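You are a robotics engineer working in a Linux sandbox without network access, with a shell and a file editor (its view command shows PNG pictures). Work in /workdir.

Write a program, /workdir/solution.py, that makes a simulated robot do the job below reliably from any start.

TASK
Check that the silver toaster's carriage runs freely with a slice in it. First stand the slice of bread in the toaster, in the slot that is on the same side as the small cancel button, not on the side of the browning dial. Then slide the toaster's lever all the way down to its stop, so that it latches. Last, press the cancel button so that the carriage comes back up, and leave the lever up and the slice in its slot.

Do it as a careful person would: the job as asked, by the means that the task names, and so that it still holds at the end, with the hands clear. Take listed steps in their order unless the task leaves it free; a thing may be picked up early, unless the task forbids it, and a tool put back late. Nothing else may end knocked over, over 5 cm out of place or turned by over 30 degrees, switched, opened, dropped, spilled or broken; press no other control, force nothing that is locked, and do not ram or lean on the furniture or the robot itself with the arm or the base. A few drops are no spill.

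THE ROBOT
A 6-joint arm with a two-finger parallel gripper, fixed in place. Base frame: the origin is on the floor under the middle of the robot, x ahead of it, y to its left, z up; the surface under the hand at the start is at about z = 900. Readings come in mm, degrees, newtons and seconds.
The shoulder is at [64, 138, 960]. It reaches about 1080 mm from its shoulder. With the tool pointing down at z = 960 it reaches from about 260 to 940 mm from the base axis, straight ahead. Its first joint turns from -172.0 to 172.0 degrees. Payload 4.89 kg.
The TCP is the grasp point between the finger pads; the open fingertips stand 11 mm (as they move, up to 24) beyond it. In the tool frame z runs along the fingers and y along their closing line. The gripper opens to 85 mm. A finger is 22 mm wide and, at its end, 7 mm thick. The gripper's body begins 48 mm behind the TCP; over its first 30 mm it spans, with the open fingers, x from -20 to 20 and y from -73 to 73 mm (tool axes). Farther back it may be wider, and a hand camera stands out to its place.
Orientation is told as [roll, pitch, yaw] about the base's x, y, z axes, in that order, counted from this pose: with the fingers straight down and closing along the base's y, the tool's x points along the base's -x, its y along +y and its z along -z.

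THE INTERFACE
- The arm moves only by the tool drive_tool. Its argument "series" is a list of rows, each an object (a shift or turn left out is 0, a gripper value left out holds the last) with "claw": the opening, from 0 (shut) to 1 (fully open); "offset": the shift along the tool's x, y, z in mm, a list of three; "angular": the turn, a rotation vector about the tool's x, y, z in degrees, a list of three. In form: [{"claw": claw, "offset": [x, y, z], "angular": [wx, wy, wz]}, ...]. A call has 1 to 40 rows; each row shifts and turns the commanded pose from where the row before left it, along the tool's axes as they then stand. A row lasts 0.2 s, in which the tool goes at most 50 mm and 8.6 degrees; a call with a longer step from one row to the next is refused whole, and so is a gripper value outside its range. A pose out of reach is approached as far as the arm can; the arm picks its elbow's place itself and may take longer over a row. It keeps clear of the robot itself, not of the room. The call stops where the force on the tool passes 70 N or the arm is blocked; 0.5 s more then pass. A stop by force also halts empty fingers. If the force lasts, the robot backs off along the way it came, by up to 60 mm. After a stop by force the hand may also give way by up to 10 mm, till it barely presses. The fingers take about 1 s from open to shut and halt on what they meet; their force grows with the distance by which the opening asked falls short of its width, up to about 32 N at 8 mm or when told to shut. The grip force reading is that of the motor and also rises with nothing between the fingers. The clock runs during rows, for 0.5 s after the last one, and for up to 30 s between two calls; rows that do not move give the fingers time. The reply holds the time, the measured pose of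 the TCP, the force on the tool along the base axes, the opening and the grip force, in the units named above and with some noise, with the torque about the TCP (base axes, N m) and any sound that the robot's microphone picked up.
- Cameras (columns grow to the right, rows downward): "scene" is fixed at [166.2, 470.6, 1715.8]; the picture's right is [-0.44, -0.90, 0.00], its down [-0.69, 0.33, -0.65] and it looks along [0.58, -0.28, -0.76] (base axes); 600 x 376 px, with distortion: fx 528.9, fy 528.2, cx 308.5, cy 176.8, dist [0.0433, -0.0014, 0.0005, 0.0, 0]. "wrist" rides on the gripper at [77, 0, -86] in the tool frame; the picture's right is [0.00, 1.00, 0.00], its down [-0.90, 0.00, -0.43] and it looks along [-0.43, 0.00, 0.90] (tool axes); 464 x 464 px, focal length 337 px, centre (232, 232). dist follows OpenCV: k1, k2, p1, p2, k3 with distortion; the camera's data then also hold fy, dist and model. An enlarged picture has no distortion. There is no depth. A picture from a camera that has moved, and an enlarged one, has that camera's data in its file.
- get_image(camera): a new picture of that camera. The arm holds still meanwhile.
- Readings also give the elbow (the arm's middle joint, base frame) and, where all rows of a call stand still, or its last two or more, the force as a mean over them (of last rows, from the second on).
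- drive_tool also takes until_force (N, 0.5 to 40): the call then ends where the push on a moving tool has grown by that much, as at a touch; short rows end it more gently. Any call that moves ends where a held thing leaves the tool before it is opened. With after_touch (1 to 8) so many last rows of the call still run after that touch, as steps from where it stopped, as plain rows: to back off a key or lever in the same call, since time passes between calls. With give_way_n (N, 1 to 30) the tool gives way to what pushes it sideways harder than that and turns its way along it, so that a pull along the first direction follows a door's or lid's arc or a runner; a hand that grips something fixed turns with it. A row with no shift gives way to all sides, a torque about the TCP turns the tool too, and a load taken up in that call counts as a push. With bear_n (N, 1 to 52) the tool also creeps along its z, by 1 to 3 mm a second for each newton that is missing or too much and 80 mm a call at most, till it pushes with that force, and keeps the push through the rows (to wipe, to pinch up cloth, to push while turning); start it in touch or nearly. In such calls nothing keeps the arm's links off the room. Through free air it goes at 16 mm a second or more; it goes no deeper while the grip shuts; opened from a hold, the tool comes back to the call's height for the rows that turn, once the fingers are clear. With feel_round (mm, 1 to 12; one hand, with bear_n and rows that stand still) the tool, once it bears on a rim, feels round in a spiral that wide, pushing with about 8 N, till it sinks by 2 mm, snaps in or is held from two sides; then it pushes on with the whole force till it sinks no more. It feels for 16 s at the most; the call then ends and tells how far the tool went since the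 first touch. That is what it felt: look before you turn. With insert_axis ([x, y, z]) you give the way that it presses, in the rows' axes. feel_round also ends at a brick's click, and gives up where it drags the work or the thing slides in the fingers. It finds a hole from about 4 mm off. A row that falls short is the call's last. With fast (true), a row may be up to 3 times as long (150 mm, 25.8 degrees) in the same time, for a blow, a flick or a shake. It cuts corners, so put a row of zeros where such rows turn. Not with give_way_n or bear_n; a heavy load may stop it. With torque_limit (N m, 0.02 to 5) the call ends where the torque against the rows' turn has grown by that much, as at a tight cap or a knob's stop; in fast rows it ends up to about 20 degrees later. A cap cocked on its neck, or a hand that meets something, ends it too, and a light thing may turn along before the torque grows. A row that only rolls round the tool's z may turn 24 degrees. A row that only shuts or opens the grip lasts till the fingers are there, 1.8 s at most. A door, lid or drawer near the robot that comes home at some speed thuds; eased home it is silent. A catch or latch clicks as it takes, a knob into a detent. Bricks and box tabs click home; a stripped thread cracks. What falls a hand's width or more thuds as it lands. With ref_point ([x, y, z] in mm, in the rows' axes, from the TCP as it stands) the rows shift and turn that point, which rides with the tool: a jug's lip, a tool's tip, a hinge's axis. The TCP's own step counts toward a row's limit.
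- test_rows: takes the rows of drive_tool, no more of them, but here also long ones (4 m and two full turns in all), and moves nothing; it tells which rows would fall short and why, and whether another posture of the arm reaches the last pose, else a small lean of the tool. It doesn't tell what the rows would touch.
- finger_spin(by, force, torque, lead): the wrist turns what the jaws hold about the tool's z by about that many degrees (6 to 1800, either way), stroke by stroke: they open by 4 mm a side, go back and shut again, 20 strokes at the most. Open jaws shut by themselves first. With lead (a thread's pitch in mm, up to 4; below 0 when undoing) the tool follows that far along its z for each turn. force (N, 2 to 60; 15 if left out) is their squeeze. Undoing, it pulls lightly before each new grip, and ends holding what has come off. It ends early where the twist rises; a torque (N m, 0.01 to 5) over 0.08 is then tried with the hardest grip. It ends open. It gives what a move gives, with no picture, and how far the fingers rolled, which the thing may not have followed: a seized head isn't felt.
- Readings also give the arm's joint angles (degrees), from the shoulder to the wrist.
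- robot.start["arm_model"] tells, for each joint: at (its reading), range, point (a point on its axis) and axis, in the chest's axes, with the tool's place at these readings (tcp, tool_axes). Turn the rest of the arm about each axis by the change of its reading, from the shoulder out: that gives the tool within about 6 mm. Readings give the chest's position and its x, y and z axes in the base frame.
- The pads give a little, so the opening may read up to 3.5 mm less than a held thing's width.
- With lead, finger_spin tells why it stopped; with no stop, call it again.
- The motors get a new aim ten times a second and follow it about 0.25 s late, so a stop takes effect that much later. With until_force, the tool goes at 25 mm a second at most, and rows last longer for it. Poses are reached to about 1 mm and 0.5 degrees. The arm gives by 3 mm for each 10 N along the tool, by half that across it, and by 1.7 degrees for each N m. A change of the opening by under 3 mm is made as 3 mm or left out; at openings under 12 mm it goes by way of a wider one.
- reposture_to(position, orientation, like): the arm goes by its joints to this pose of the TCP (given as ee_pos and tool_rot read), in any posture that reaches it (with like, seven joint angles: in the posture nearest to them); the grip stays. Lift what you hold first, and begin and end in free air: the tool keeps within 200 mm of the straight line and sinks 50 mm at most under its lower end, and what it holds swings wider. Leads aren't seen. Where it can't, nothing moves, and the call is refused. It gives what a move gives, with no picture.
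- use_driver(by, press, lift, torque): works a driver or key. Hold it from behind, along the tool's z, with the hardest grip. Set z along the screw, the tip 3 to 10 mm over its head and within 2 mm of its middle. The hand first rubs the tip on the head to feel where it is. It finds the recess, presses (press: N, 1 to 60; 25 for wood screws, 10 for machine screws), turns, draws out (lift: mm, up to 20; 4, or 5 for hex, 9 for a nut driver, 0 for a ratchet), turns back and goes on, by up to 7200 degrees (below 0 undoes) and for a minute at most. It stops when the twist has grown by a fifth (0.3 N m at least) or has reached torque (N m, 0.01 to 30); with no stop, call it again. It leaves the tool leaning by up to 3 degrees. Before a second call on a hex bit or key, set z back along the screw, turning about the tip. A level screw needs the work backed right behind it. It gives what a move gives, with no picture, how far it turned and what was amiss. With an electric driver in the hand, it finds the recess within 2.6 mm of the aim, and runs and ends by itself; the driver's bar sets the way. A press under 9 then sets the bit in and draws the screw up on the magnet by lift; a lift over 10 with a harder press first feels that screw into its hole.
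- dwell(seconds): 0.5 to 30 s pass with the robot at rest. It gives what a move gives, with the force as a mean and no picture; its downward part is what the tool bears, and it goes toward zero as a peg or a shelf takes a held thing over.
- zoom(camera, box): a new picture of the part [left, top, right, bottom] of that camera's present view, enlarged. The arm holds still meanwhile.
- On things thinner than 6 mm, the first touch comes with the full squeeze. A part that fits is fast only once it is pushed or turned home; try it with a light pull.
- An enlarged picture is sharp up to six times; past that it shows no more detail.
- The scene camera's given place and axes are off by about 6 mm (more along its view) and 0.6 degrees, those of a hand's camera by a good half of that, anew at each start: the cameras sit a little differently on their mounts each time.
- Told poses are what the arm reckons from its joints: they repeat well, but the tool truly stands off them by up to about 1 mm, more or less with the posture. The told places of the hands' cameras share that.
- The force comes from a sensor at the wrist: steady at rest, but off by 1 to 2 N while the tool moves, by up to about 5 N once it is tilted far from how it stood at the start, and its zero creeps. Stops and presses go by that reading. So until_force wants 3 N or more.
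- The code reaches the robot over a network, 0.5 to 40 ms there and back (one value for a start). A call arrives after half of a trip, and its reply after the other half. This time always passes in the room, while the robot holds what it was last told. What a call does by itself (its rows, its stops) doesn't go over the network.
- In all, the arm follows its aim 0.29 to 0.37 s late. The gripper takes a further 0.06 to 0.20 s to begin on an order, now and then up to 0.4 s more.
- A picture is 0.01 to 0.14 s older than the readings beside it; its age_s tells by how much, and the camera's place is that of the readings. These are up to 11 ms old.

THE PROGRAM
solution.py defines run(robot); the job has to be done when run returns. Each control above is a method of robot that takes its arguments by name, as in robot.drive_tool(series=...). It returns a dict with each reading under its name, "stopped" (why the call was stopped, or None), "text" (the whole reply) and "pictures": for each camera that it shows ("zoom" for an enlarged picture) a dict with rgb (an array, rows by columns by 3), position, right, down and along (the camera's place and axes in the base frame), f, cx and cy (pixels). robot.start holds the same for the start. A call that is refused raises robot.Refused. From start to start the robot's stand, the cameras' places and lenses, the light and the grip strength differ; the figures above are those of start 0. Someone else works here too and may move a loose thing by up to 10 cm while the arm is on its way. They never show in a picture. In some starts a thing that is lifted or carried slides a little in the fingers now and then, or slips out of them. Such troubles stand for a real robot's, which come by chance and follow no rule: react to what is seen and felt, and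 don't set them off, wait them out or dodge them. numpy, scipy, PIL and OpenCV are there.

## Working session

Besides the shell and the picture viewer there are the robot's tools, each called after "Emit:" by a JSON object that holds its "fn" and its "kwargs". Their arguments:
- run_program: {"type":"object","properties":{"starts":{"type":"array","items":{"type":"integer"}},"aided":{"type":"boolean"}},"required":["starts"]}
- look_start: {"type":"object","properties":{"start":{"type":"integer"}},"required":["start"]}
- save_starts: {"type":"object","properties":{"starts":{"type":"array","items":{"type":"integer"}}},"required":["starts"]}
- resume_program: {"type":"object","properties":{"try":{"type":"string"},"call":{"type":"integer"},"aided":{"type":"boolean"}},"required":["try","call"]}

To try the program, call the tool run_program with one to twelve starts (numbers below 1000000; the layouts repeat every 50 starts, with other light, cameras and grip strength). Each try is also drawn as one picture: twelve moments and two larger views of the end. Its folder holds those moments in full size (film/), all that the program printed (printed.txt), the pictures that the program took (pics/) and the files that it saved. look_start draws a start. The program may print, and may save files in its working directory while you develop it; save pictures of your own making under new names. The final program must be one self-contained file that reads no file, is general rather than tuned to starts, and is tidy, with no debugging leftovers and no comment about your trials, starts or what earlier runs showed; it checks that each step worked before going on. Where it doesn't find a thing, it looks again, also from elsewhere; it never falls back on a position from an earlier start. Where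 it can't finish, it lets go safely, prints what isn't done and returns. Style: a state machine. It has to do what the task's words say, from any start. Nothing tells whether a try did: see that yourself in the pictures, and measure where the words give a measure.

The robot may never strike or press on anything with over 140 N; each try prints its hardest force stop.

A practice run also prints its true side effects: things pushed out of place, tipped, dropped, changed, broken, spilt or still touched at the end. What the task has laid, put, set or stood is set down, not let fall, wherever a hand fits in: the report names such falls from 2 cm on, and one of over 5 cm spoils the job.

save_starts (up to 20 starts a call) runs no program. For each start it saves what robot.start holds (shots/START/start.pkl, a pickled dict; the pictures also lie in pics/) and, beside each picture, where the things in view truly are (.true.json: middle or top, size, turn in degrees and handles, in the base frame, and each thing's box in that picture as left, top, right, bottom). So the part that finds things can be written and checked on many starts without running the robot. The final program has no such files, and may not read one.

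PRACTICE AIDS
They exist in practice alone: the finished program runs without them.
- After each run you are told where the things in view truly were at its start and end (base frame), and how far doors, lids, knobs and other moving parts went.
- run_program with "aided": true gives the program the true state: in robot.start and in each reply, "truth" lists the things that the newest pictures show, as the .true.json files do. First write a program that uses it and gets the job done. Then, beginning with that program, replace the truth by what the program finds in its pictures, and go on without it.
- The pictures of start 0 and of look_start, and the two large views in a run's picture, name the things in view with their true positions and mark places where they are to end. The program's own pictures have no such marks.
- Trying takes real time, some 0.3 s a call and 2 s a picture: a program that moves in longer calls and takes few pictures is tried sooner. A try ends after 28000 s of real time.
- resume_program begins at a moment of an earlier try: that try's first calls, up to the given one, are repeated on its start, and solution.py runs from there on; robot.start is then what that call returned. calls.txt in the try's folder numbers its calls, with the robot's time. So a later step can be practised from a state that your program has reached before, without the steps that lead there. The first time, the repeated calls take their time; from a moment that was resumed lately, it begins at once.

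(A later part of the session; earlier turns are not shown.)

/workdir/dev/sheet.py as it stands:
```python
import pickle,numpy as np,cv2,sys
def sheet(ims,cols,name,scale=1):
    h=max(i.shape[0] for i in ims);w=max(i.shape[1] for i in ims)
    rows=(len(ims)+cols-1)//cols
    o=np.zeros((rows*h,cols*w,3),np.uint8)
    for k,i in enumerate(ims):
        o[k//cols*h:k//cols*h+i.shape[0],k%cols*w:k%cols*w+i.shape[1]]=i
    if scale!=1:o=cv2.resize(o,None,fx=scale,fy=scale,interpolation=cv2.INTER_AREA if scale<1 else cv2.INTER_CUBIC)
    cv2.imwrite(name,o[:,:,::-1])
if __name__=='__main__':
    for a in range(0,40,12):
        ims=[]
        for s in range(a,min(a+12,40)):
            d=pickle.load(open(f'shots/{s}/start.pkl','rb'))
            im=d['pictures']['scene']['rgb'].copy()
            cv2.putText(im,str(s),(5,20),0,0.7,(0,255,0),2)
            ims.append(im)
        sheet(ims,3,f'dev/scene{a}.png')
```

```bash
cd /workdir; wc dev/sol.py; cat dev/sol.py
```

```text
  721  3888 33023 dev/sol.py
"""Stands the slice in the toaster's cancel-side slot, latches the lever and releases it with the cancel button.

The slice is too wide for the jaws, so it is slid over the plate's rim and pinched there by its faces.
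Things are found by fitting the edges of their shapes to the pictures. Units are mm, degrees and newtons.
A pose on the counter is (x, y, bearing); a point on a thing is (ahead, left, z) from its middle.
"""
from collections import Counter
from enum import Enum, auto

import cv2
import numpy as np
from scipy.spatial.transform import Rotation

UP = np.array([0.0, 0.0, 1.0])
COUNTER = 900.0

# The toaster. Its face carries the lever, and below it the button and the dial, one on each side.
FACE = 135.0
SLOT_TOP = COUNTER + 190
SLOT_SIDE = 28.3
CARRIAGE = COUNTER + 120
KNOB_UP = COUNTER + 163
KNOB_DOWN = KNOB_UP - 76
CONTROL_SIDE = 30.0
CONTROL_HEIGHT = COUNTER + 38

# The plate and the slice. The crumb's outline runs from the slice's flat end to its round end.
PLATE_RADIUS = 100.0
WELL_RADIUS = 66.0
WELL = COUNTER + 7
RIM_TOP = COUNTER + 20
SLICE_TOP = WELL + 12
CRUST = 2.5
HALF_CRUMB = [(53.5, 38), (50, 44), (42, 47), (-12, 46), (-25, 50), (-35, 51.5), (-46.5, 44), (-53, 29), (-56, 10)]

# The hand, and how it takes the slice.
FULL_OPENING = 85.0
HALF_FINGER = 11.0
PUSH_OPENING = 45.0
PINCH_OPENING = 38.0
HOLD_OPENING = 9.5
OVERHANG = 21.0
CARRY_LEAN = 25.0
CARRY_TWIST = 5.0
CARRY_HEIGHT = SLOT_TOP + 125


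# ---------------------------------------------------------------- geometry

def sind(degrees):
    return np.sin(np.radians(degrees))


def cosd(degrees):
    return np.cos(np.radians(degrees))


def heading(bearing):
    """Level unit vectors at these bearings."""
    return np.stack([cosd(bearing), sind(bearing), np.zeros(np.shape(bearing))], axis=-1)


def place(poses, points):
    """The base-frame places of points on a thing, one row for each of its poses."""
    poses = np.atleast_2d(poses)
    ahead, left = heading(poses[:, 2])[:, None], heading(poses[:, 2] + 90)[:, None]
    middle = np.c_[poses[:, :2], np.zeros(len(poses))][:, None]
    return middle + points[:, :1] * ahead + points[:, 1:2] * left + points[:, 2:] * UP


def at(pose, ahead, left, z):
    return place(pose, np.array([[ahead, left, z]], float))[0, 0]


def relative(pose, points):
    """How far base-frame points lie ahead and to the left of a pose."""
    return (points[..., :2] - pose[:2]) @ heading(pose[2] + np.array([0, 90]))[:, :2].T


def table(*axes):
    return np.stack(np.meshgrid(*axes, indexing="ij"), axis=-1).reshape(-1, len(axes))


def tool_axes(along, camera_side):
    """The tool's rotation matrix with its fingers along a direction and its camera toward a side."""
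    y = np.cross(along, camera_side)
    axes = np.column_stack([np.cross(y, along), y, along])
    return axes / np.linalg.norm(axes, axis=0)


def leaning(bearing, lean):
    """The tool pointing down, with its wrist and camera leaning toward a bearing."""
    return tool_axes(-cosd(lean) * UP - sind(lean) * heading(bearing), heading(bearing))


def fingertip(opening):
    """How far the fingertips stand beyond the TCP; they swing on links as the jaws close."""
    return 11 + 0.94 * (np.sqrt(57.15 ** 2 - (opening / 2 - 4.9) ** 2) - 43)


def plate_surface(radius):
    return np.interp(radius, (WELL_RADIUS, PLATE_RADIUS), (WELL, RIM_TOP))


# ---------------------------------------------------------------- shapes, as rows of (point, outward normal)

def outline(corners, spacing):
    """The edges of a counter-clockwise polygon."""
    corners = np.asarray(corners, float)
    edges = []
    for a, b in zip(corners, np.roll(corners, -1, axis=0)):
        length = np.linalg.norm(b - a)
        count = max(1, round(length / spacing))
        normal = np.array([b[1] - a[1], a[0] - b[0]]) / length
        edges += [(a + (b - a) * (i + 0.5) / count, normal) for i in range(count)]
    return np.array(edges)


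def rectangle(x0, x1, y0, y1, spacing):
    """The edges of a long rectangle, with its ends sampled more densely than its sides."""
    corners = [(x0, y0), (x1, y0), (x1, y1), (x0, y1)]
    length = int(x1 - x0 < y1 - y0)
    sides, ends = outline(corners, spacing), outline(corners, spacing / 3)
    return np.vstack([sides[abs(sides[:, 1, length]) < 0.5], ends[abs(ends[:, 1, length]) > 0.5]])


def circle(radius, count):
    normals = heading(np.arange(count) * 360 / count)[:, :2]
    return np.stack([normals * radius, normals], axis=1)


def on_plane(axis, level, *parts):
    """Flat edges as edges in space, on the plane where this axis has this level."""
    edges = np.insert(np.vstack(parts), axis, 0.0, axis=2)
    edges[:, 0, axis] = level
    return edges


SLOTS = on_plane(2, SLOT_TOP, rectangle(-82, 82, 12, 44.5, 9), rectangle(-82, 82, -44.5, -12, 9))
RIM = on_plane(2, RIM_TOP, circle(PLATE_RADIUS - 0.5, 72))
CRUMB = on_plane(2, SLICE_TOP, outline(HALF_CRUMB + [(a, -b) for a, b in HALF_CRUMB[::-1]], 5))
FINGER_STRIPS = on_plane(0, HALF_FINGER, rectangle(44, 49.2, -27, 7, 1.5), rectangle(-49.2, -44, -27, 7, 1.5))


# ---------------------------------------------------------------- seeing

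def soft_sign(difference, size, scale):
    return np.nan_to_num(difference / np.hypot(size, scale))


class View:
    """A picture with its camera, to be sampled at points in space."""

    def __init__(self, picture, mount_error=(0.0, 0.0, 0.0)):
        self.axes = np.array([picture[key] for key in ("right", "down", "along")], float)
        self.origin = np.asarray(picture["position"], float) + np.asarray(mount_error) @ self.axes
        self.focal = np.array([picture["f"], picture.get("fy", picture["f"])])
        self.centre = np.array([picture["cx"], picture["cy"]]) - 0.5
        self.dist = picture.get("dist")
        rgb = np.asarray(picture["rgb"], np.float32) + 14
        light, crust = np.log(rgb.mean(axis=2)), np.log(rgb[..., 0] / rgb[..., 2])
        # "steel" is low both in a dark slot and in one that glows or holds a slice.
        self.layers = {"light": light, "dark": -light, "crust": crust, "steel": light - 2 * crust}

    def project(self, points):
        local = (points - self.origin) @ self.axes.T
        depth = np.maximum(local[..., 2], 1.0)
        x, y = np.clip(local[..., 0] / depth, -1.3, 1.3), np.clip(local[..., 1] / depth, -1.3, 1.3)
        if self.dist is not None:
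            k1, k2, p1, p2, k3 = self.dist
            r2 = x * x + y * y
            gain = 1 + r2 * (k1 + r2 * (k2 + r2 * k3))
            x, y = (x * gain + 2 * p1 * x * y + p2 * (r2 + 2 * x * x),
                    y * gain + p1 * (r2 + 2 * y * y) + 2 * p2 * x * y)
        return np.stack([x, y], axis=-1) * self.focal + self.centre

    def sample(self, layer, points):
        """The layer's values at rows of points; NaN outside the picture."""
        pixels = self.project(points).astype(np.float32)
        return cv2.remap(self.layers[layer], pixels, None, cv2.INTER_LINEAR, borderValue=np.nan)

    def rise(self, layer, inner, outer):
        """For each row of point pairs, how clearly the layer rises from inner to outer: -1 to 1."""
        difference = self.sample(layer, outer) - self.sample(layer, inner)
        return soft_sign(difference, difference, 0.25).mean(axis=1)

    def sweep(self, layer, edges, bearings, widen=0, cell=3.0):
        """The pose anywhere in reach at which the layer rises best across a level shape's edges, and its score."""
        xs, ys = np.arange(0, 1150, cell), np.arange(-700, 1000, cell)
        plane = self.sample(layer, table(xs, ys, edges[0, 0, 2]).reshape(len(xs), len(ys), 3))
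        plane = cv2.GaussianBlur(cv2.dilate(plane, np.ones((2 * widen + 1,) * 2)), (5, 5), 0.8)
        slopes = np.gradient(plane)
        slopes = [soft_sign(slope, np.hypot(*slopes), 0.08) for slope in slopes]
        points = edges[:, 0] - edges[:, 1] * widen * cell
        half = int(np.linalg.norm(points[:, :2], axis=1).max() / cell) + 2
        found = []
        for bearing in bearings:
            cells = np.rint(place((0, 0, bearing), points)[0] / cell).astype(int) + half
            normals = place((0, 0, bearing), edges[:, 1])[0] / len(edges)
            scores = 0
            for axis, slope in enumerate(slopes):
                kernel = np.zeros((2 * half + 1,) * 2, np.float32)
                np.add.at(kernel, (cells[:, 0], cells[:, 1]), normals[:, axis])
                scores = scores + cv2.filter2D(slope, -1, kernel, borderType=cv2.BORDER_CONSTANT)
            i, j = np.unravel_index(scores.argmax(), scores.shape)
            found.append((np.array([xs[i], ys[j], bearing], float), scores[i, j]))
        return max(found, key=lambda entry: entry[1])


def refine(score, guess, step, reach=4, rounds=4):
    """Coarse-to-fine grid search. score(candidates, gap) rates many candidates; the gap narrows from 1 to 0.5."""
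    best, step, gap = np.array(guess, float), np.array(step, float), 1.0
    for _ in range(rounds):
        candidates = best + table(*[np.unique(np.arange(-reach, reach + 1) * size) for size in step])
        scores = score(candidates, gap)
        best, step, reach, gap = candidates[scores.argmax()], step / 2, 2, 0.5
    return best, scores.max()


def fit_shape(view, layer, edges, guess, step):
    """The pose near the guess at which the layer rises best across a shape's edges, and its score."""
    def score(poses, gap):
        inner, outer = (place(poses, edges[:, 0] + side * gap * edges[:, 1]) for side in (-2, 2))
        return view.rise(layer, inner, outer)
    return refine(score, guess, step)


def fit_slice(view, guess, lift_step):
    """The slice's pose, followed by how far its round end and its flat end are raised, and its score."""
    points, normals = CRUMB[:, 0], CRUMB[:, 1]
    share = (points[:, 0] - points[:, 0].min()) / np.ptp(points[:, 0])

    def score(poses, gap):
        lift = (np.outer(poses[:, 3], 1 - share) + np.outer(poses[:, 4], share))[..., None] * UP
        inner, outer = (place(poses, points + out * normals) + lift for out in (-2.4 * gap, 0.6 + 1.2 * gap))
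        return view.rise("crust", inner, outer)
    return refine(score, guess, (2, 2, 2, lift_step, lift_step), reach=3)


def fit_mount_error(picture, mount_position, mount_axes):
    """How far the hand camera sits off its told place, seen from the open fingers' light strips, and the score."""
    view = View(picture)
    to_base = mount_axes.T @ view.axes
    points, normals = view.origin + (FINGER_STRIPS[:, 0] - mount_position) @ to_base, FINGER_STRIPS[:, 1] @ to_base

    def score(errors, gap):
        seen = points - (errors @ view.axes)[:, None]
        return view.rise("dark", seen - 1.2 * gap * normals, seen + 1.2 * gap * normals)
    return refine(score, np.zeros(3), (1.2, 1.2, 1.6), reach=9, rounds=5)


def knob_height(view, toaster):
    """The height of the lever knob's top, or NaN where no knob shows."""
    across = (-13, -10, -7, 7, 10, 13)
    edges = [((5, b, 0), (0, 0, 1)) for b in across] + [((26, b, -12), (0, 0, -1)) for b in across]
    edges += [((a, side * 16, -4), (0, side, 0)) for a in (10, 15, 20) for side in (-1, 1)]
    points, normals = np.array(edges, float).transpose(1, 0, 2)
    heights = np.arange(KNOB_DOWN - 12, KNOB_UP + 15)
    inner, outer = (place(toaster, points + (FACE, 0, 0) + out * normals) + heights[:, None, None] * UP
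                    for out in (-3, 3))
    scores = view.rise("light", inner, outer)
    return heights[scores.argmax()] if scores.max() > 0.5 else np.nan


def cancel_side(view, toaster):
    """The side of the smaller of the two dark controls on the face: 1 is left, -1 right, 0 unclear."""
    heights = CONTROL_HEIGHT + np.arange(-14, 12)
    face = np.median(view.sample("light", place(toaster, table(FACE, np.arange(-10, 11), heights))))
    area = {}
    for side in (-1, 1):
        patch = table(FACE + 3, side * CONTROL_SIDE + np.arange(-16, 17), heights)
        area[side] = np.sum(view.sample("light", place(toaster, patch)) < face - 0.35)
    side = min(area, key=area.get)
    return side if 60 < area[side] < 0.7 * area[-side] else 0


def crust_in_slot(view, toaster, side):
    """Whether a strip of crust shows along the mouth of the slot on this side."""
    mouth = table(np.arange(-80, 80, 2), side * np.arange(5, 55), SLOT_TOP)
    colour = view.sample("crust", place(toaster, mouth))
    return np.mean(colour > np.median(colour) + 0.35) > 0.04


def hanging_corner(view, position, rotation):
    """How far below and to the left of the grip the held slice's near crust ends, or None with no slice there."""
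    down = rotation @ (sind(CARRY_LEAN), 0, cosd(CARRY_LEAN))
    ahead = rotation @ (cosd(CARRY_LEAN), 0, -sind(CARRY_LEAN))
    drops, across = np.arange(20, 160.0), np.arange(-30, 30.1, 0.5)
    points = position + 34 * ahead + drops[:, None, None] * down + across[:, None] * np.cross(ahead, down)
    colour = view.sample("crust", points)
    crust = (colour > np.nanmedian(colour) + 0.4).astype(np.uint8)
    _, labels = cv2.connectedComponents(cv2.morphologyEx(crust, cv2.MORPH_OPEN, np.ones((5, 9))))
    at_fingers = labels[:25, abs(across) < 12]
    if not at_fingers.any():
        return None
    rows, columns = np.nonzero(labels == np.bincount(at_fingers[at_fingers > 0]).argmax())
    return drops[rows.max()], across[columns[rows > rows.max() - 20]].mean()


def clinging_side(view, position, rotation):
    """The sign of the tool's y at the wide open finger that has crust right beside its pad, or 0."""
    usual = np.median(view.layers["crust"])
    for side in (-1, 1):
        beside = table(np.arange(15, 36, 4), side * np.arange(33, 41), np.arange(5, 41, 5))
        if np.mean(view.sample("crust", (position + beside @ rotation.T)[None]) > usual + 0.4) > 0.4:
            return side
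    return 0


# ---------------------------------------------------------------- moving

class Trouble(Exception):
    """A step went wrong in a way that the job cannot make up for."""


class Arm:
    """Moves the tool through poses, each a (position, rotation matrix), and keeps the latest readings."""

    FINGERS_DOWN = np.diag([-1.0, 1.0, -1.0])

    def __init__(self, robot):
        self.robot = robot
        self.readings = robot.start
        model = robot.start["arm_model"]
        self.root = np.asarray(robot.start["chest position"], float) + model["point"][0]
        camera = View(robot.start["pictures"]["wrist"])
        self.mount_position = (camera.origin - self.position) @ self.rotation
        self.mount_axes = camera.axes @ self.rotation

    @property
    def position(self):
        return np.array(self.readings["ee_pos"], float)

    @property
    def rotation(self):
        return Rotation.from_euler("xyz", self.readings["tool_rot"], degrees=True).as_matrix() @ self.FINGERS_DOWN

    def viewpoint(self, target, bearing, lean, distance):
        """The pose from which the hand camera looks down at a target, standing off toward a bearing."""
< truncated lines 342-405 >
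...CE = auto()
    LIFT_SLICE = auto()
    INSERT_SLICE = auto()
    RELEASE_SLICE = auto()
    LATCH_LEVER = auto()
    PRESS_CANCEL = auto()
    DONE = auto()


class Job:
    """The state machine. Each state is the method of its name, which returns the next state."""

    VISITS = {State.CHECK_TOASTER: 14, State.INSPECT_SLICE: 16, State.SLIDE_SLICE: 8}
    USUAL_VISITS = 4

    def __init__(self, robot):
        self.robot = robot
        self.arm = Arm(robot)
        self.mount_errors = []
        self.toaster = self.plate = self.slice = None
        self.side = 0
        self.way_back = []
        self.inserted = self.latched = self.cancelled = False

    def run(self):
        state, visits = State.FIND_TOASTER, Counter()
        try:
            while state is not State.DONE:
                visits[state] += 1
                if visits[state] > self.VISITS.get(state, self.USUAL_VISITS):
                    raise Trouble(f"too many attempts at {state.name}")
                state = getattr(self, state.name.lower())()
            print("Done: the slice stands in the cancel-side slot; the lever latched and came back up on cancel.")
        except (Trouble, self.robot.Refused) as reason:
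            self.give_up(reason)

    def give_up(self, reason):
        steps = {"standing the slice in its slot": self.inserted, "latching the lever": self.latched,
                 "releasing the lever with the cancel button": self.cancelled}
        undone = [step for step, done in steps.items() if not done] or ["the final check"]
        print(f"Stopped: {reason}. Not done: {'; '.join(undone)}.")
        if self.way_back:
            self.put_back()
        if self.arm.position[2] < SLOT_TOP + 100:
            self.arm.back_off(-60 * self.arm.rotation[:, 2], step=15, until_force=15)
            self.arm.back_off(80 * UP, step=15, until_force=15)

    # ---- looking

    def look(self):
        """A view from the hand camera, whose mount is measured anew whenever the fingers are wide open."""
        picture = self.robot.get_image(camera="wrist")["pictures"]["wrist"]
        if self.arm.readings["grip_width"] > FULL_OPENING - 1:
            error, score = fit_mount_error(picture, self.arm.mount_position, self.arm.mount_axes)
            if score > 0.6:
                self.mount_errors.append(error)
        return View(picture, np.median(self.mount_errors or [np.zeros(3)], axis=0))

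    def overview(self):
        return View(self.robot.get_image(camera="scene")["pictures"]["scene"])

    def survey(self):
        """Views of the counter: the present one, then more from several places of the arm."""
        yield self.overview()
        for bearing in (10, -30, 50):
            target = self.arm.root * (1, 1, 0) + 750 * heading(bearing) + (COUNTER + 100) * UP
            if self.arm.travel(self.arm.viewpoint(target, bearing + 180, 40, 500)):
                yield self.look()
                yield self.overview()

    def spot_toaster(self, view):
        """The toaster's pose in a view, with the end toward the robot as its face, or None."""
        pose, score = view.sweep("steel", SLOTS, range(0, 180, 5))
        if score < 0.55:
            return None
        if relative(pose, self.arm.root)[0] < 0:
            pose[2] += 180
        return fit_shape(view, "steel", SLOTS, pose, (1.5, 1.5, 1))[0]

    def face_toaster(self):
        """Looks at the toaster's top and face and measures its pose; returns the view, or None if it isn't there."""
        for _ in range(3):
            aim = self.toaster
            if not self.arm.travel(self.arm.viewpoint(at(aim, 110, 0, CARRIAGE), aim[2], 42, 380)):
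                return None
            view = self.look()
            pose = self.spot_toaster(view)
            if pose is None:
                return None
            self.toaster = pose
            if np.linalg.norm(pose[:2] - aim[:2]) < 30 and abs(pose[2] - aim[2]) < 8:
                return view
        return None

    def face_plate(self, distance):
        """Looks at the plate and measures its pose; returns the view, or None if it isn't there."""
        for _ in range(3):
            aim = self.plate
            if not self.arm.travel(self.arm.viewpoint(at(aim, 25, 0, RIM_TOP), aim[2], 30, distance)):
                return None
            view = self.look()
            pose, score = view.sweep("dark", RIM, [self.toaster[2]])
            if score < 0.6:
                return None
            self.plate = fit_shape(view, "dark", RIM, pose, (1.5, 1.5, 0))[0]
            if np.linalg.norm(self.plate[:2] - aim[:2]) < 40:
                return view
        return None

    def slice_stayed(self, least):
        """Whether the slice still shows where it was measured."""
        pose, score = fit_slice(self.look(), self.slice, 0)
        return score > least and np.linalg.norm(pose[:2] - self.slice[:2]) < 7

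    def lane(self):
        """The slice's axis toward the toaster's front: its pose at the plate's rim, and the slice's ends on it."""
        bearing = self.slice[2] + 90 * round((self.toaster[2] - self.slice[2]) / 90)
        axis = np.r_[self.slice[:2], bearing]
        ahead, left = relative(axis, self.plate)
        rim = ahead + np.sqrt(max(PLATE_RADIUS ** 2 - left ** 2, 0))
        lane = np.r_[at(axis, rim, 0, 0)[:2], bearing]
        span = relative(lane, place(self.slice, CRUMB[:, 0])[0])[:, 0]
        return lane, span.min() - CRUST, span.max() + CRUST

    def put_back(self):
        """Lays the held slice back where it was taken, and withdraws."""
        taken, approach, *lifted = self.way_back
        self.way_back = []
        self.arm.attempt(*lifted[::-1], taken, step=15, turn=6, until_force=15)
        self.arm.grip(PINCH_OPENING)
        self.arm.attempt(approach, (approach[0] + 120 * UP, approach[1]), step=15)

    # ---- states

    def find_toaster(self):
        for view in self.survey():
            self.toaster = self.spot_toaster(view)
            close = None if self.toaster is None else self.face_toaster()
            self.side = self.side or (close and cancel_side(close, self.toaster))
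            if close and self.side:
                return State.CHECK_TOASTER
        raise Trouble("the toaster and its controls were not found")

    def check_toaster(self):
        """Decides from the slots and the lever, as they show now, what is left to do."""
        view = self.face_toaster()
        knob = knob_height(view, self.toaster) if view else np.nan
        if np.isnan(knob):
            return State.FIND_TOASTER
        if knob < KNOB_DOWN + 25:
            self.latched, self.cancelled = self.inserted, False
            return State.PRESS_CANCEL
        if knob < KNOB_UP - 12:
            raise Trouble("the carriage sticks part way")
        self.inserted = crust_in_slot(view, self.toaster, self.side)
        if not self.inserted:
            self.latched = self.cancelled = False
            return State.FIND_PLATE
        return State.DONE if self.latched and self.cancelled else State.LATCH_LEVER

    def find_plate(self):
        for view in self.survey():
            self.plate, score = view.sweep("dark", RIM, [self.toaster[2]])
            if score > 0.5 and self.face_plate(430):
                return State.INSPECT_SLICE
        raise Trouble("the plate was not found")

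    def inspect_slice(self):
        view = self.face_plate(280)
        if view is None:
            return State.FIND_PLATE
        pose, _ = view.sweep("crust", CRUMB, np.arange(0, 360, 7.5), widen=1)
        ends = place(pose, np.array([[-55.0, 0, 0], [55.0, 0, 0]]))[0]
        lifts = np.interp(np.linalg.norm(relative(self.plate, ends), axis=1), (WELL_RADIUS, 125), (0, 20))
        self.slice, score = fit_slice(view, np.r_[pose, lifts], 4)
        if score < 0.45:
            raise Trouble("the slice was not found")
        _, _, overhang = self.lane()
        return State.SLIDE_SLICE if overhang < OVERHANG - 6 else State.PINCH_SLICE

    def slide_slice(self):
        """Pushes the slice by its far crust till its near end juts out over the plate's rim."""
        lane, back, front = self.lane()
        rotation = leaning(lane[2], 20)
        tip = rotation @ (HALF_FINGER, 0, fingertip(PUSH_OPENING))

        def tips_at(ahead, clearance):
            corners = np.array([at(lane, ahead, side * (PUSH_OPENING / 2 + 7), 0) for side in (-1, 1)])
            floor = plate_surface(np.linalg.norm(relative(self.plate, corners), axis=1).max())
            return at(lane, ahead, 0, floor + clearance) - tip, rotation

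        start, end = back - 7, back + 6 + OVERHANG - front
        self.arm.move(tips_at(start, 65), opening=PUSH_OPENING)
        if self.slice_stayed(0.22) and self.arm.attempt(tips_at(start, 4), step=10, until_force=6):
            stroke = [tips_at(ahead, 4.5) for ahead in np.linspace(start, end, int((end - start) / 5) + 2)[1:]]
            self.arm.attempt(*stroke, until_force=10)
        self.arm.back_off(90 * UP - 6 * heading(lane[2]), step=20)
        return State.INSPECT_SLICE

    def pinch_slice(self):
        """Slips one finger under the jutting end, from the front and a little aside, and shuts the other on it."""
        lane, _, _ = self.lane()
        outward = heading(lane[2] - CARRY_LEAN)
        rotation = tool_axes(-cosd(30) * outward - sind(30) * UP, np.cross(outward, UP))
        upward = rotation[:, 1] * np.sign(rotation[2, 1])

        def lower_tip_at(shift, opening=PINCH_OPENING):
            tip = at(lane, 4.5, -18, RIM_TOP - 7) + shift
            return tip + upward * opening / 2 - rotation[:, 2] * fingertip(opening), rotation

        above, before = lower_tip_at(45 * outward + 90 * UP), lower_tip_at(45 * outward)
        self.arm.move(above, opening=PINCH_OPENING)
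        if not self.slice_stayed(0.33):
            return State.INSPECT_SLICE
        if (self.arm.attempt(before, step=10, until_force=8)
                and self.arm.attempt(lower_tip_at(0), lower_tip_at(12 * UP), step=5, until_force=8)):
            taken = lower_tip_at(12 * UP, 14)
            self.arm.move(taken, opening=14, step=4)
            self.arm.grip(HOLD_OPENING)
            if self.arm.readings["grasp_force"] > 0.35:
                self.way_back = [taken, lower_tip_at(45 * outward + 6 * UP)]
                return State.LIFT_SLICE
            self.arm.grip(PINCH_OPENING)
        self.arm.back_off(45 * outward, step=10)
        self.arm.move(above, step=20)
        return State.INSPECT_SLICE

    def lift_slice(self):
        """Rears the slice up on its far end, lifts it hanging, and turns it in line with the slots."""
        lane, back, _ = self.lane()
        pivot = at(lane, back + 8, 0, WELL + 3)
        tilt = Rotation.from_rotvec(-30 * heading(lane[2] + 90), degrees=True).as_matrix()
        reared = pivot + tilt @ (self.arm.position - pivot) + 9 * UP, tilt @ self.arm.rotation
        hanging = at(lane, back + 8, -25, WELL + 153), leaning(lane[2] - 90, CARRY_LEAN)
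        turned = at(lane, back + 28, -25, CARRY_HEIGHT), leaning(self.toaster[2] - CARRY_TWIST, CARRY_LEAN)
        self.way_back += [reared, hanging, turned]
        self.arm.move(reared, hanging, step=15, turn=6)
        self.arm.move(turned, step=25)
        if hanging_corner(self.look(), self.arm.position, self.arm.rotation) is None:
            self.way_back = []
            return State.CHECK_TOASTER
        return State.INSERT_SLICE

    def insert_slice(self):
        """Lines the hanging slice up with the slot and lowers it onto the carriage."""
        def over_slot(aside, height):
            return (at(self.toaster, 30, self.side * SLOT_SIDE + aside, height),
                    leaning(self.toaster[2] - CARRY_TWIST, CARRY_LEAN))

        self.arm.move(over_slot(0, CARRY_HEIGHT), step=30)
        view = self.look()
        corner = hanging_corner(view, self.arm.position, self.arm.rotation)
        if corner is None:
            self.way_back = []
            return State.CHECK_TOASTER
        pose, score = fit_shape(view, "steel", SLOTS, self.toaster, (1.5, 1.5, 1))
        if score < 0.45:
            pose = self.spot_toaster(view)
            pose = self.spot_toaster(self.overview()) if pose is None else pose
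            if pose is None:
                raise Trouble("the slots no longer show")
            self.toaster = pose
            return State.INSERT_SLICE
        self.toaster = pose
        drop, left = corner
        aside = np.clip((34 * sind(CARRY_TWIST) - left) / 2, -8, 8)
        rest = CARRIAGE + np.clip(drop + 10, 105, 150)
        if not self.arm.attempt(over_slot(aside, CARRY_HEIGHT), over_slot(aside, rest), step=5, until_force=5):
            self.arm.move(over_slot(aside, CARRY_HEIGHT), step=10)
            return State.INSERT_SLICE
        return State.RELEASE_SLICE

    def release_slice(self):
        """Opens wide, so that the slot strips the soft slice off the pads, and sees that it stays behind."""
        low, rotation = self.arm.position, self.arm.rotation
        self.arm.grip(FULL_OPENING)
        self.way_back = []
        self.arm.back_off(25 * UP, step=10)
        side = clinging_side(self.look(), self.arm.position, self.arm.rotation)
        if side:
            self.arm.move((low, rotation), (low + 15 * side * rotation[:, 1], rotation), step=5)
            return State.RELEASE_SLICE
        self.arm.back_off(35 * UP + 30 * heading(self.toaster[2]), step=25)
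        return State.CHECK_TOASTER

    def latch_lever(self):
        """Presses the knob down with the shut fingertips till its stop is felt."""
        rotation = leaning(self.toaster[2], 18)

        def tips_at(height, ahead=20):
            return at(self.toaster, FACE + ahead, 0, height) - rotation[:, 2] * fingertip(0), rotation

        self.arm.move(tips_at(KNOB_UP + 22), opening=0)
        if abs(knob_height(self.look(), self.toaster) - KNOB_UP) < 15:
            for _ in range(2):
                self.arm.attempt(tips_at(KNOB_DOWN - 7), step=5, until_force=9)
                if self.arm.position[2] < tips_at(KNOB_DOWN + 4)[0][2]:
                    break
        self.arm.move(tips_at(KNOB_UP + 30, 35))
        return State.CHECK_TOASTER

    def press_cancel(self):
        """Presses the button with the lower edge of the shut fingertips till its stop is felt."""
        rotation = leaning(self.toaster[2], 52)
        tip = rotation @ (-HALF_FINGER, 0, fingertip(0))

        def tips_at(ahead, rise=0):
            return at(self.toaster, FACE + ahead, self.side * CONTROL_SIDE, CONTROL_HEIGHT + rise) - tip, rotation

        self.arm.move(tips_at(95, 130), tips_at(75, 52), opening=0)
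        if self.arm.attempt(tips_at(20), step=10, until_force=10):
            self.arm.attempt(tips_at(-9), step=2, until_force=7)
            self.cancelled = True
        self.arm.move(tips_at(30), tips_at(75, 52), tips_at(95, 130))
        return State.CHECK_TOASTER


def run(robot):
    Job(robot).run()
```

```bash
cd /workdir; cat dev/trace.py; cat dev/show.py; ls runs | tail -30
```

```text
# ======== dev tracing (not part of the final program)
import pickle as _pk
np.set_printoptions(precision=1, suppress=True, linewidth=220)
_log = open("log.txt", "w")
def _say(*a):
    print(*a, file=_log, flush=True)
def _fmt(x):
    if isinstance(x, (tuple, list)): return "(" + ", ".join(_fmt(y) for y in x) + ")"
    if isinstance(x, (float, np.floating)): return "%.2f" % x
    return str(x)
def _wrap(owner, name):
    f = owner[name] if isinstance(owner, dict) else getattr(owner, name)
    def g(*a, **k):
        r = f(*a, **k); _say("   ", name, *[x for x in a if isinstance(x, str)], _fmt(r)); return r
    owner.__setitem__(name, g) if isinstance(owner, dict) else setattr(owner, name, g)
for _n in ("fit_shape", "fit_slice", "fit_mount_error", "knob_height", "cancel_side", "crust_in_slot", "hanging_corner", "clinging_side"):
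    _wrap(globals(), _n)
_wrap(View, "sweep"); _wrap(Job, "lane")
class _Spy:
    def __init__(s, r): s.r = r; s.start = r.start; s.Refused = r.Refused; s.n = 0; s.k = 0; s.last = r.start; s.state = ""
    def __getattr__(s, name):
        def call(**k):
            r = getattr(s.r, name)(**k); s.n += 1
            if name == "get_image":
                P = dict(r["pictures"][k["camera"]]); P["state0"] = {a: b for a, b in s.last.items() if a != "pictures"}
                P["state"] = {a: b for a, b in r.items() if a != "pictures"}
                s.k += 1; fn = "p%02d" % s.k; _pk.dump(P, open(fn + ".pkl", "wb")); cv2.imwrite(fn + ".png", P["rgb"][:, :, ::-1]); _say("  #%d" % s.n, fn, k["camera"])
            elif name == "test_rows":
                if "would fall short" in r: _say("  #%d" % s.n, r["text"])
            else:
                s.last = r
                _say("  #%d" % s.n, "t", r["time_s"], np.array(r["ee_pos"]), "F", np.array(r["contact_force"]), "w", r["grip_width"], r["grasp_force"], np.round(r["joint angles"]).astype(int).tolist(), r["stopped"] or "", r.get("heard", ""), *[a for a in r if "reach" in a])
            return r
        return call
_seq = []
def _state(name):
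    f = getattr(Job, name)
    def g(self):
        _say(name.upper()); _seq.append(name[:3] + name.split("_")[1][0].upper()); return f(self)
    setattr(Job, name, g)
for _s in State:
    if _s is not State.DONE: _state(_s.name.lower())
def run(robot):
    Job(_Spy(robot)).run(); print(" ".join(_seq))
import sys;sys.path.insert(0,'/workdir/dev')
from sheet import *
import os
d=sys.argv[1];cols=int(sys.argv[2]);size=int(sys.argv[3])
ims=[]
for n in sys.argv[4:]:
    f=os.path.join(d,n)
    if not os.path.exists(f):f+='.png'
    im=cv2.imread(f)[:,:,::-1]
    k=size/max(im.shape[:2]);im=cv2.resize(im,None,fx=k,fy=k,interpolation=cv2.INTER_AREA if k<1 else cv2.INTER_CUBIC)
    cv2.putText(im,n[-24:],(5,15),0,0.5,(0,255,0),1);ims.append(im)
sheet(ims,cols,'/workdir/dev/v.png')
012_start110
013_start110
013_start200
013_start201
014_start202
014_start203
014_start204
014_start205
014_start206
014_start207
014_start208
014_start209
014_start210
014_start211
015_start207
016_start207
017_start207
018_start203
019_start212
019_start213
019_start214
019_start215
019_start216
019_start217
019_start218
019_start219
019_start220
019_start221
019_start222
019_start223
```

```bash
cd /workdir; sed -n 338,410p dev/sol.py
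```

```text
    def viewpoint(self, target, bearing, lean, distance):
        """The pose from which the hand camera looks down at a target, standing off toward a bearing."""
        along = -cosd(lean) * UP - sind(lean) * heading(bearing)
        right = np.cross(along, heading(bearing)) / cosd(lean)
        rotation = np.column_stack([right, np.cross(along, right), along]) @ self.mount_axes
        return target - distance * along - rotation @ self.mount_position, rotation

    def rows(self, path, step=45.0, turn=8.0):
        rows = []
        for (start, begin), (end, finish) in zip([(self.position, self.rotation)] + list(path), path):
            spin = Rotation.from_matrix(begin.T @ finish).as_rotvec(degrees=True)
            count = int(max(np.linalg.norm(end - start) / step, np.linalg.norm(spin) / turn)) + 1
            for i in range(count):
                axes = begin @ Rotation.from_rotvec(spin * i / count, degrees=True).as_matrix()
                rows.append({"offset": ((end - start) @ axes / count).tolist(), "angular": (spin / count).tolist()})
        return rows

    def is_at(self, pose):
        turn = Rotation.from_matrix(self.rotation.T @ pose[1]).magnitude()
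        return np.linalg.norm(self.position - pose[0]) < 5 and np.degrees(turn) < 3

    def reaches(self, *path):
        return "would fall short" not in self.robot.test_rows(series=self.rows(path, 1000, 90))

    def attempt(self, *path, step=45.0, turn=8.0, opening=None, **guard):
        """Follows straight legs through the poses; tells whether the tool got to the last one unhindered."""
        rows = self.rows(path, step, turn)
        if opening is not None:
            rows[0]["claw"] = opening / FULL_OPENING
        for first in range(0, len(rows), 40):
            self.readings = self.robot.drive_tool(series=rows[first:first + 40], **guard)
            if self.readings["stopped"]:
                return False
        return self.is_at(path[-1])

    def move(self, *path, **options):
        if not self.attempt(*path, **options):
            raise Trouble(f"the arm fell short of a pose ({self.readings['stopped'] or 'out of reach'})")

    def back_off(self, shift, **options):
        return self.attempt((self.position + shift, self.rotation), **options)

    def travel(self, pose, opening=FULL_OPENING):
        """Goes through free air, swinging wide of the robot's body if need be; tells whether it got there."""
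        outward = (self.position - self.root) * (1, 1, 0)
        outward /= np.linalg.norm(outward)
        for detour in (None, 120 * outward, 220 * outward, 80 * UP):
            path = [pose] if detour is None else [(self.position + detour, self.rotation), pose]
            if self.reaches(*path) and self.attempt(*path, opening=opening):
                return True
        return False

    def grip(self, opening):
        self.readings = self.robot.drive_tool(series=[{"claw": opening / FULL_OPENING}])
        self.readings = self.robot.drive_tool(series=[{}, {}])


# ---------------------------------------------------------------- the job

class State(Enum):
    FIND_TOASTER = auto()
    CHECK_TOASTER = auto()
    FIND_PLATE = auto()
    INSPECT_SLICE = auto()
    SLIDE_SLICE = auto()
    PINCH_SLICE = auto()
    LIFT_SLICE = auto()
    INSERT_SLICE = auto()
    RELEASE_SLICE = auto()
    LATCH_LEVER = auto()
    PRESS_CANCEL = auto()
    DONE = auto()
```

```bash
cd /workdir; cat runs/019_start216/log.txt | cut -c1-220 | sed -n 1,140p
```

```text
FIND_TOASTER
  #1 p01 scene
    sweep steel ([795. 389.  45.], 0.96)
    fit_shape steel ([794.1 390.1 225. ], 0.90)
  #3 t 2.9 [ 604.6  201.8 1243. ] F [-0.3 -0.6 -0.1] w 85.2 0.0 [2, 2, 0, 77, 92, 79, -42]  
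  #4 p02 wrist
    fit_mount_error ([ 0.1 -2.  -1.6], 0.73)
    sweep steel ([801. 389.  45.], 0.90)
    fit_shape steel ([799.5 387.7 225. ], 0.87)
    cancel_side -1
CHECK_TOASTER
  #6 t 4.9 [ 610.3  198.7 1243.1] F [-0.5 -0.2  0.3] w 85.2 0.1 [2, 3, 0, 77, 92, 79, -42]  
  #7 p03 wrist
    fit_mount_error ([-0.1 -2.6 -2. ], 0.74)
    sweep steel ([798. 386.  45.], 0.92)
    fit_shape steel ([799.3 387.1 225.1], 0.88)
    knob_height 1072.00
    crust_in_slot False
FIND_PLATE
  #8 p04 scene
    sweep dark ([882.  116.  225.1], 0.74)
  #10 t 8.0 [ 772.3    4.5 1215.9] F [0.3 0.  0.3] w 85.2 0.1 [-12, 30, 0, 41, 74, 86, -57]  
  #11 p05 wrist
    fit_mount_error ([-0.1 -2.1 -2.3], 0.80)
    sweep dark ([891.  110.  225.1], 0.99)
    fit_shape dark ([891.2 111.1 225.1], 0.95)
INSPECT_SLICE
  #13 t 9.9 [ 833.1   53.9 1084.8] F [ 0.3  0.4 -0.1] w 85.2 0.0 [-7, 37, 0, 50, 90, 87, -52]  
  #14 p06 wrist
    fit_mount_error ([ 0.1 -2.2 -2.2], 0.93)
    sweep dark ([891.  113.  225.1], 0.98)
    fit_shape dark ([891.  111.5 225.1], 0.98)
    sweep crust ([888. 110. 225.], 0.85)
    fit_slice ([889.5 110.8 225.2   0.    1. ], 0.78)
    lane ([820.2  40.9 225.2], -156.91, -42.41)
SLIDE_SLICE
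    lane ([820.2  40.9 225.2], -156.91, -42.41)
  #15 t 13.1 [938.5 158.6 999.5] F [-0.4 -0.5 -0.1] w 45.2 0.1 [-2, 51, 0, 43, 107, 75, -46]  
  #16 p07 wrist
    fit_slice ([889.8 111.  225.2   0.    1. ], 0.41)
  #17 t 16.4 [937.8 158.6 936. ] F [ 0.  -0.4  0.2] w 45.2 0.0 [-2, 52, 0, 50, 116, 76, -46]  
  #18 t 20.3 [883.7 105.9 935.2] F [0.2 0.3 0.4] w 45.2 0.2 [-6, 43, 0, 67, 123, 74, -50]  
  #19 t 22.0 [ 888.5  109.4 1024.8] F [ 0.   0.3 -0.4] w 45.2 0.1 [-6, 40, 0, 58, 111, 75, -50]  
INSPECT_SLICE
  #21 t 23.3 [ 831.7   53.8 1084.1] F [ 0.3 -0.1  0. ] w 85.2 0.0 [-7, 37, 0, 50, 90, 86, -52]  
  #22 p08 wrist
    fit_mount_error ([ 0.1 -2.2 -2.1], 0.93)
    sweep dark ([891.  113.  225.1], 0.81)
    fit_shape dark ([891.  111.5 225.1], 0.80)
    sweep crust ([843.  65. 225.], 0.58)
    fit_slice ([845.   65.2 225.5  -7.   19.9], 0.79)
    lane ([820.6  40.5 225.5], -93.27, 21.23)
PINCH_SLICE
    lane ([820.6  40.5 225.5], -93.27, 21.23)
  #23 t 28.9 [ 752.5   30.4 1031.6] F [-1.3 -0.6  1.3] w 37.6 0.0 [-21, 20, 0, 116, 188, 55, 66]  
  #24 p09 wrist
    fit_slice ([843.5  66.8 226.   -7.   19.9], 0.49)
  #25 t 33.3 [753.8  30.2 940.5] F [-1.1 -1.3  0.9] w 37.6 0.0 [-20, 32, 0, 118, 202, 56, 66]  
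  #26 t 36.4 [795.   46.5 952.7] F [-1.6 -1.3  0.6] w 37.6 0.0 [-17, 34, 0, 111, 199, 58, 69]  
  #27 t 37.6 [788.7  43.7 943.4] F [-0.9 -1.1  0.6] w 13.6 0.0 [-18, 34, 0, 112, 200, 57, 69]  
  #28 t 39.3 [788.7  43.8 943.4] F [-1.4 -1.1  0.6] w 10.9 0.1 [-18, 34, 0, 112, 200, 57, 69] stopped in row 1: the held thing left the tool; the commanded pose is now the measured one 
  #29 t 41.1 [788.6  43.8 943.4] F [-0.9 -0.6  0.5] w 10.0 0.2 [-18, 34, 0, 112, 200, 57, 69]  
  #30 t 42.4 [788.6  43.8 943.4] F [-1.2 -1.3  0.8] w 38.1 0.0 [-18, 34, 0, 112, 200, 57, 69]  
  #31 t 43.5 [788.6  43.8 943.4] F [-0.8 -1.4  0.4] w 38.1 0.1 [-18, 34, 0, 112, 200, 57, 69]  
  #32 t 45.2 [746.1  28.1 944. ] F [-1.1 -0.6  0.6] w 38.1 0.0 [-21, 31, 0, 119, 202, 55, 66]  
  #33 t 46.9 [ 753.    30.7 1030.3] F [-1.1 -0.8  0.8] w 38.1 0.1 [-20, 21, 0, 116, 189, 56, 66]  
INSPECT_SLICE
  #35 t 50.8 [ 833.3   52.7 1084.8] F [ 0.6 -0.2  0.1] w 85.2 0.0 [-7, 38, 0, 49, 89, 86, -52]  
  #36 p10 wrist
    fit_mount_error ([ 0.1 -2.2 -2.2], 0.93)
    sweep dark ([891.  113.  225.1], 0.81)
    fit_shape dark ([890.6 111.5 225.1], 0.82)
    sweep crust ([846.  65. 225.], 0.60)
    fit_slice ([846.8  66.5 225.5  -7.   19.6], 0.80)
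    lane ([820.7  40.  225.5], -95.65, 18.85)
PINCH_SLICE
    lane ([820.7  40.  225.5], -95.65, 18.85)
  #37 t 56.6 [ 752.6   30.1 1030.6] F [-1.1 -1.1  0.6] w 38.4 0.1 [-21, 21, 0, 116, 190, 55, 66]  
  #38 p11 wrist
    fit_slice ([846.5  67.2 230.2  -7.   19.6], 0.46)
  #39 t 61.0 [753.1  30.4 941. ] F [-1.3 -0.5  1. ] w 38.4 0.1 [-20, 32, 0, 118, 203, 56, 66]  
  #40 t 64.0 [795.1  45.8 952.5] F [-1.4 -1.2  0.6] w 38.4 0.1 [-18, 34, 0, 111, 198, 57, 69]  
  #41 t 65.3 [788.6  43.  943.8] F [-1.2 -0.9  1.1] w 13.6 0.1 [-18, 34, 0, 112, 201, 58, 69]  
  #42 t 66.4 [788.6  43.  943.6] F [-1.1 -0.8  0.7] w 9.2 0.0 [-18, 34, 0, 112, 200, 58, 68]  
  #43 t 67.5 [788.6  43.  943.6] F [-1.4 -0.8  0.7] w 9.2 0.0 [-18, 34, 0, 112, 200, 58, 68]  
  #44 t 68.8 [788.6  43.  943.6] F [-1.1 -1.2  0.7] w 38.4 0.0 [-18, 34, 0, 112, 200, 58, 68]  
  #45 t 69.9 [788.6  43.  943.6] F [-1.  -0.6  0.9] w 38.4 0.1 [-18, 34, 0, 112, 200, 58, 68]  
  #46 t 71.6 [746.6  28.  943.9] F [-1.1 -1.   0.4] w 38.1 0.1 [-21, 31, 0, 119, 202, 55, 66]  
  #47 t 73.3 [ 752.9   29.9 1030. ] F [-0.8 -0.6  0.4] w 38.1 0.1 [-20, 21, 0, 116, 189, 56, 66]  
INSPECT_SLICE
  #49 t 77.2 [ 832.1   53.2 1085.3] F [ 0.5 -0.1 -0.1] w 85.2 0.1 [-7, 37, 0, 50, 90, 86, -53]  
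  #50 p12 wrist
    fit_mount_error ([ 0.1 -2.2 -2.1], 0.93)
    sweep dark ([891.  113.  225.1], 0.81)
    fit_shape dark ([891.6 111.9 225.1], 0.82)
    sweep crust ([846.  65. 225.], 0.62)
    fit_slice ([848.2  67.  226.   -7.5  18.4], 0.80)
    lane ([822.1  39.9 226. ], -96.13, 18.37)
PINCH_SLICE
    lane ([822.1  39.9 226. ], -96.13, 18.37)
  #51 t 83.0 [ 754.3   29.3 1031. ] F [-0.8 -0.9  0.8] w 38.4 0.1 [-21, 21, 0, 116, 189, 55, 66]  
  #52 p13 wrist
    fit_slice ([847.5  67.8 228.2  -7.5  18.4], 0.44)
  #53 t 87.4 [754.1  29.  940.2] F [-1.1 -0.8  1. ] w 38.4 0.0 [-21, 32, 0, 118, 202, 55, 66]  
  #54 t 90.7 [797.2  45.2 952.6] F [-1.5 -0.8  0.6] w 38.4 0.1 [-17, 34, 0, 110, 198, 58, 68]  
  #55 t 92.2 [790.1  42.7 943.6] F [-0.7 -0.6  0.7] w 14.5 0.0 [-18, 35, 0, 112, 200, 57, 68]  
  #56 t 93.3 [790.1  42.7 943.5] F [-0.9 -0.3  0.9] w 9.2 0.0 [-18, 35, 0, 112, 200, 57, 68]  
  #57 t 94.4 [790.1  42.7 943.5] F [-0.7 -0.9  0.8] w 9.2 0.0 [-18, 35, 0, 112, 200, 57, 68]  
  #58 t 96.1 [790.1  42.7 943.6] F [-0.7 -0.3  1. ] w 38.1 0.2 [-18, 35, 0, 112, 200, 57, 68]  
  #59 t 97.2 [790.1  42.7 943.6] F [-0.9 -0.5  0.8] w 38.1 0.1 [-18, 35, 0, 112, 200, 57, 68]  
  #60 t 98.8 [747.4  26.8 943.9] F [-0.8 -0.7  1.1] w 38.1 0.0 [-22, 31, 0, 119, 202, 54, 66]  
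  #61 t 100.5 [ 754.4   28.8 1030.1] F [-1.  -0.2  0.8] w 38.1 0.0 [-21, 21, 0, 116, 189, 54, 66]  
INSPECT_SLICE
  #63 t 104.5 [ 832.9   53.7 1084.2] F [0.1 0.1 0.3] w 85.2 0.1 [-7, 37, 0, 50, 90, 86, -52]  
  #64 p14 wrist
    fit_mount_error ([ 0.1 -2.2 -2.2], 0.93)
    sweep dark ([891.  113.  225.1], 0.80)
    fit_shape dark ([891.  112.1 225.1], 0.80)
    sweep crust ([849.  65. 225.], 0.60)
    fit_slice ([849.8  68.2 226.5  -8.   18.6], 0.80)
    lane ([822.3  39.4 226.5], -98.32, 16.18)
PINCH_SLICE
    lane ([822.3  39.4 226.5], -98.32, 16.18)
  #65 t 110.2 [ 755.8   28.1 1031.2] F [-1.4 -0.6  1.2] w 37.6 0.0 [-21, 21, 0, 115, 188, 54, 65]  
  #66 p15 wrist
    fit_slice ([849.8  69.  231.5  -8.   18.6], 0.44)
  #67 t 114.5 [755.1  28.8 940.2] F [-0.8 -0.5  0.9] w 37.6 0.1 [-21, 32, 0, 118, 201, 54, 65]  
  #68 t 117.6 [797.   44.9 952.5] F [-1.3 -1.   0.2] w 37.6 0.0 [-18, 34, 0, 110, 198, 57, 68]  
  #69 t 119.1 [790.4  42.  942.8] F [-0.8 -0.6  0.8] w 13.6 0.1 [-18, 35, 0, 112, 200, 56, 67]  
  #70 t 120.2 [790.4  42.1 942.7] F [-1.4 -0.7  0.9] w 9.5 0.1 [-18, 35, 0, 112, 200, 57, 68]  
  #71 t 121.3 [790.4  42.1 942.7] F [-1.1 -0.7  1. ] w 9.5 0.1 [-18, 35, 0, 112, 200, 57, 68]  
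  #72 t 122.6 [790.4  42.2 942.7] F [-0.9 -0.9  0.8] w 38.4 0.1 [-18, 35, 0, 112, 200, 57, 68]  
  #73 t 123.7 [790.4  42.1 942.7] F [-1.  -1.   0.8] w 38.4 0.1 [-18, 35, 0, 112, 200, 57, 68]  
  #74 t 125.4 [748.1  25.6 943.2] F [-1.1 -1.   0.4] w 38.4 0.0 [-22, 31, 0, 119, 202, 54, 65]  
  #75 t 127.1 [ 754.8   27.8 1030.3] F [-1.1 -1.1  0.5] w 38.4 0.0 [-21, 21, 0, 116, 189, 54, 66]  
INSPECT_SLICE
  #77 t 131.0 [ 832.5   54.9 1084.6] F [ 0.1 -0.2  0.2] w 85.2 0.0 [-7, 37, 0, 49, 89, 86, -52]  
  #78 p16 wrist
    fit_mount_error ([ 0.1 -2.2 -2.1], 0.93)
    sweep dark ([891.  113.  225.1], 0.80)
```

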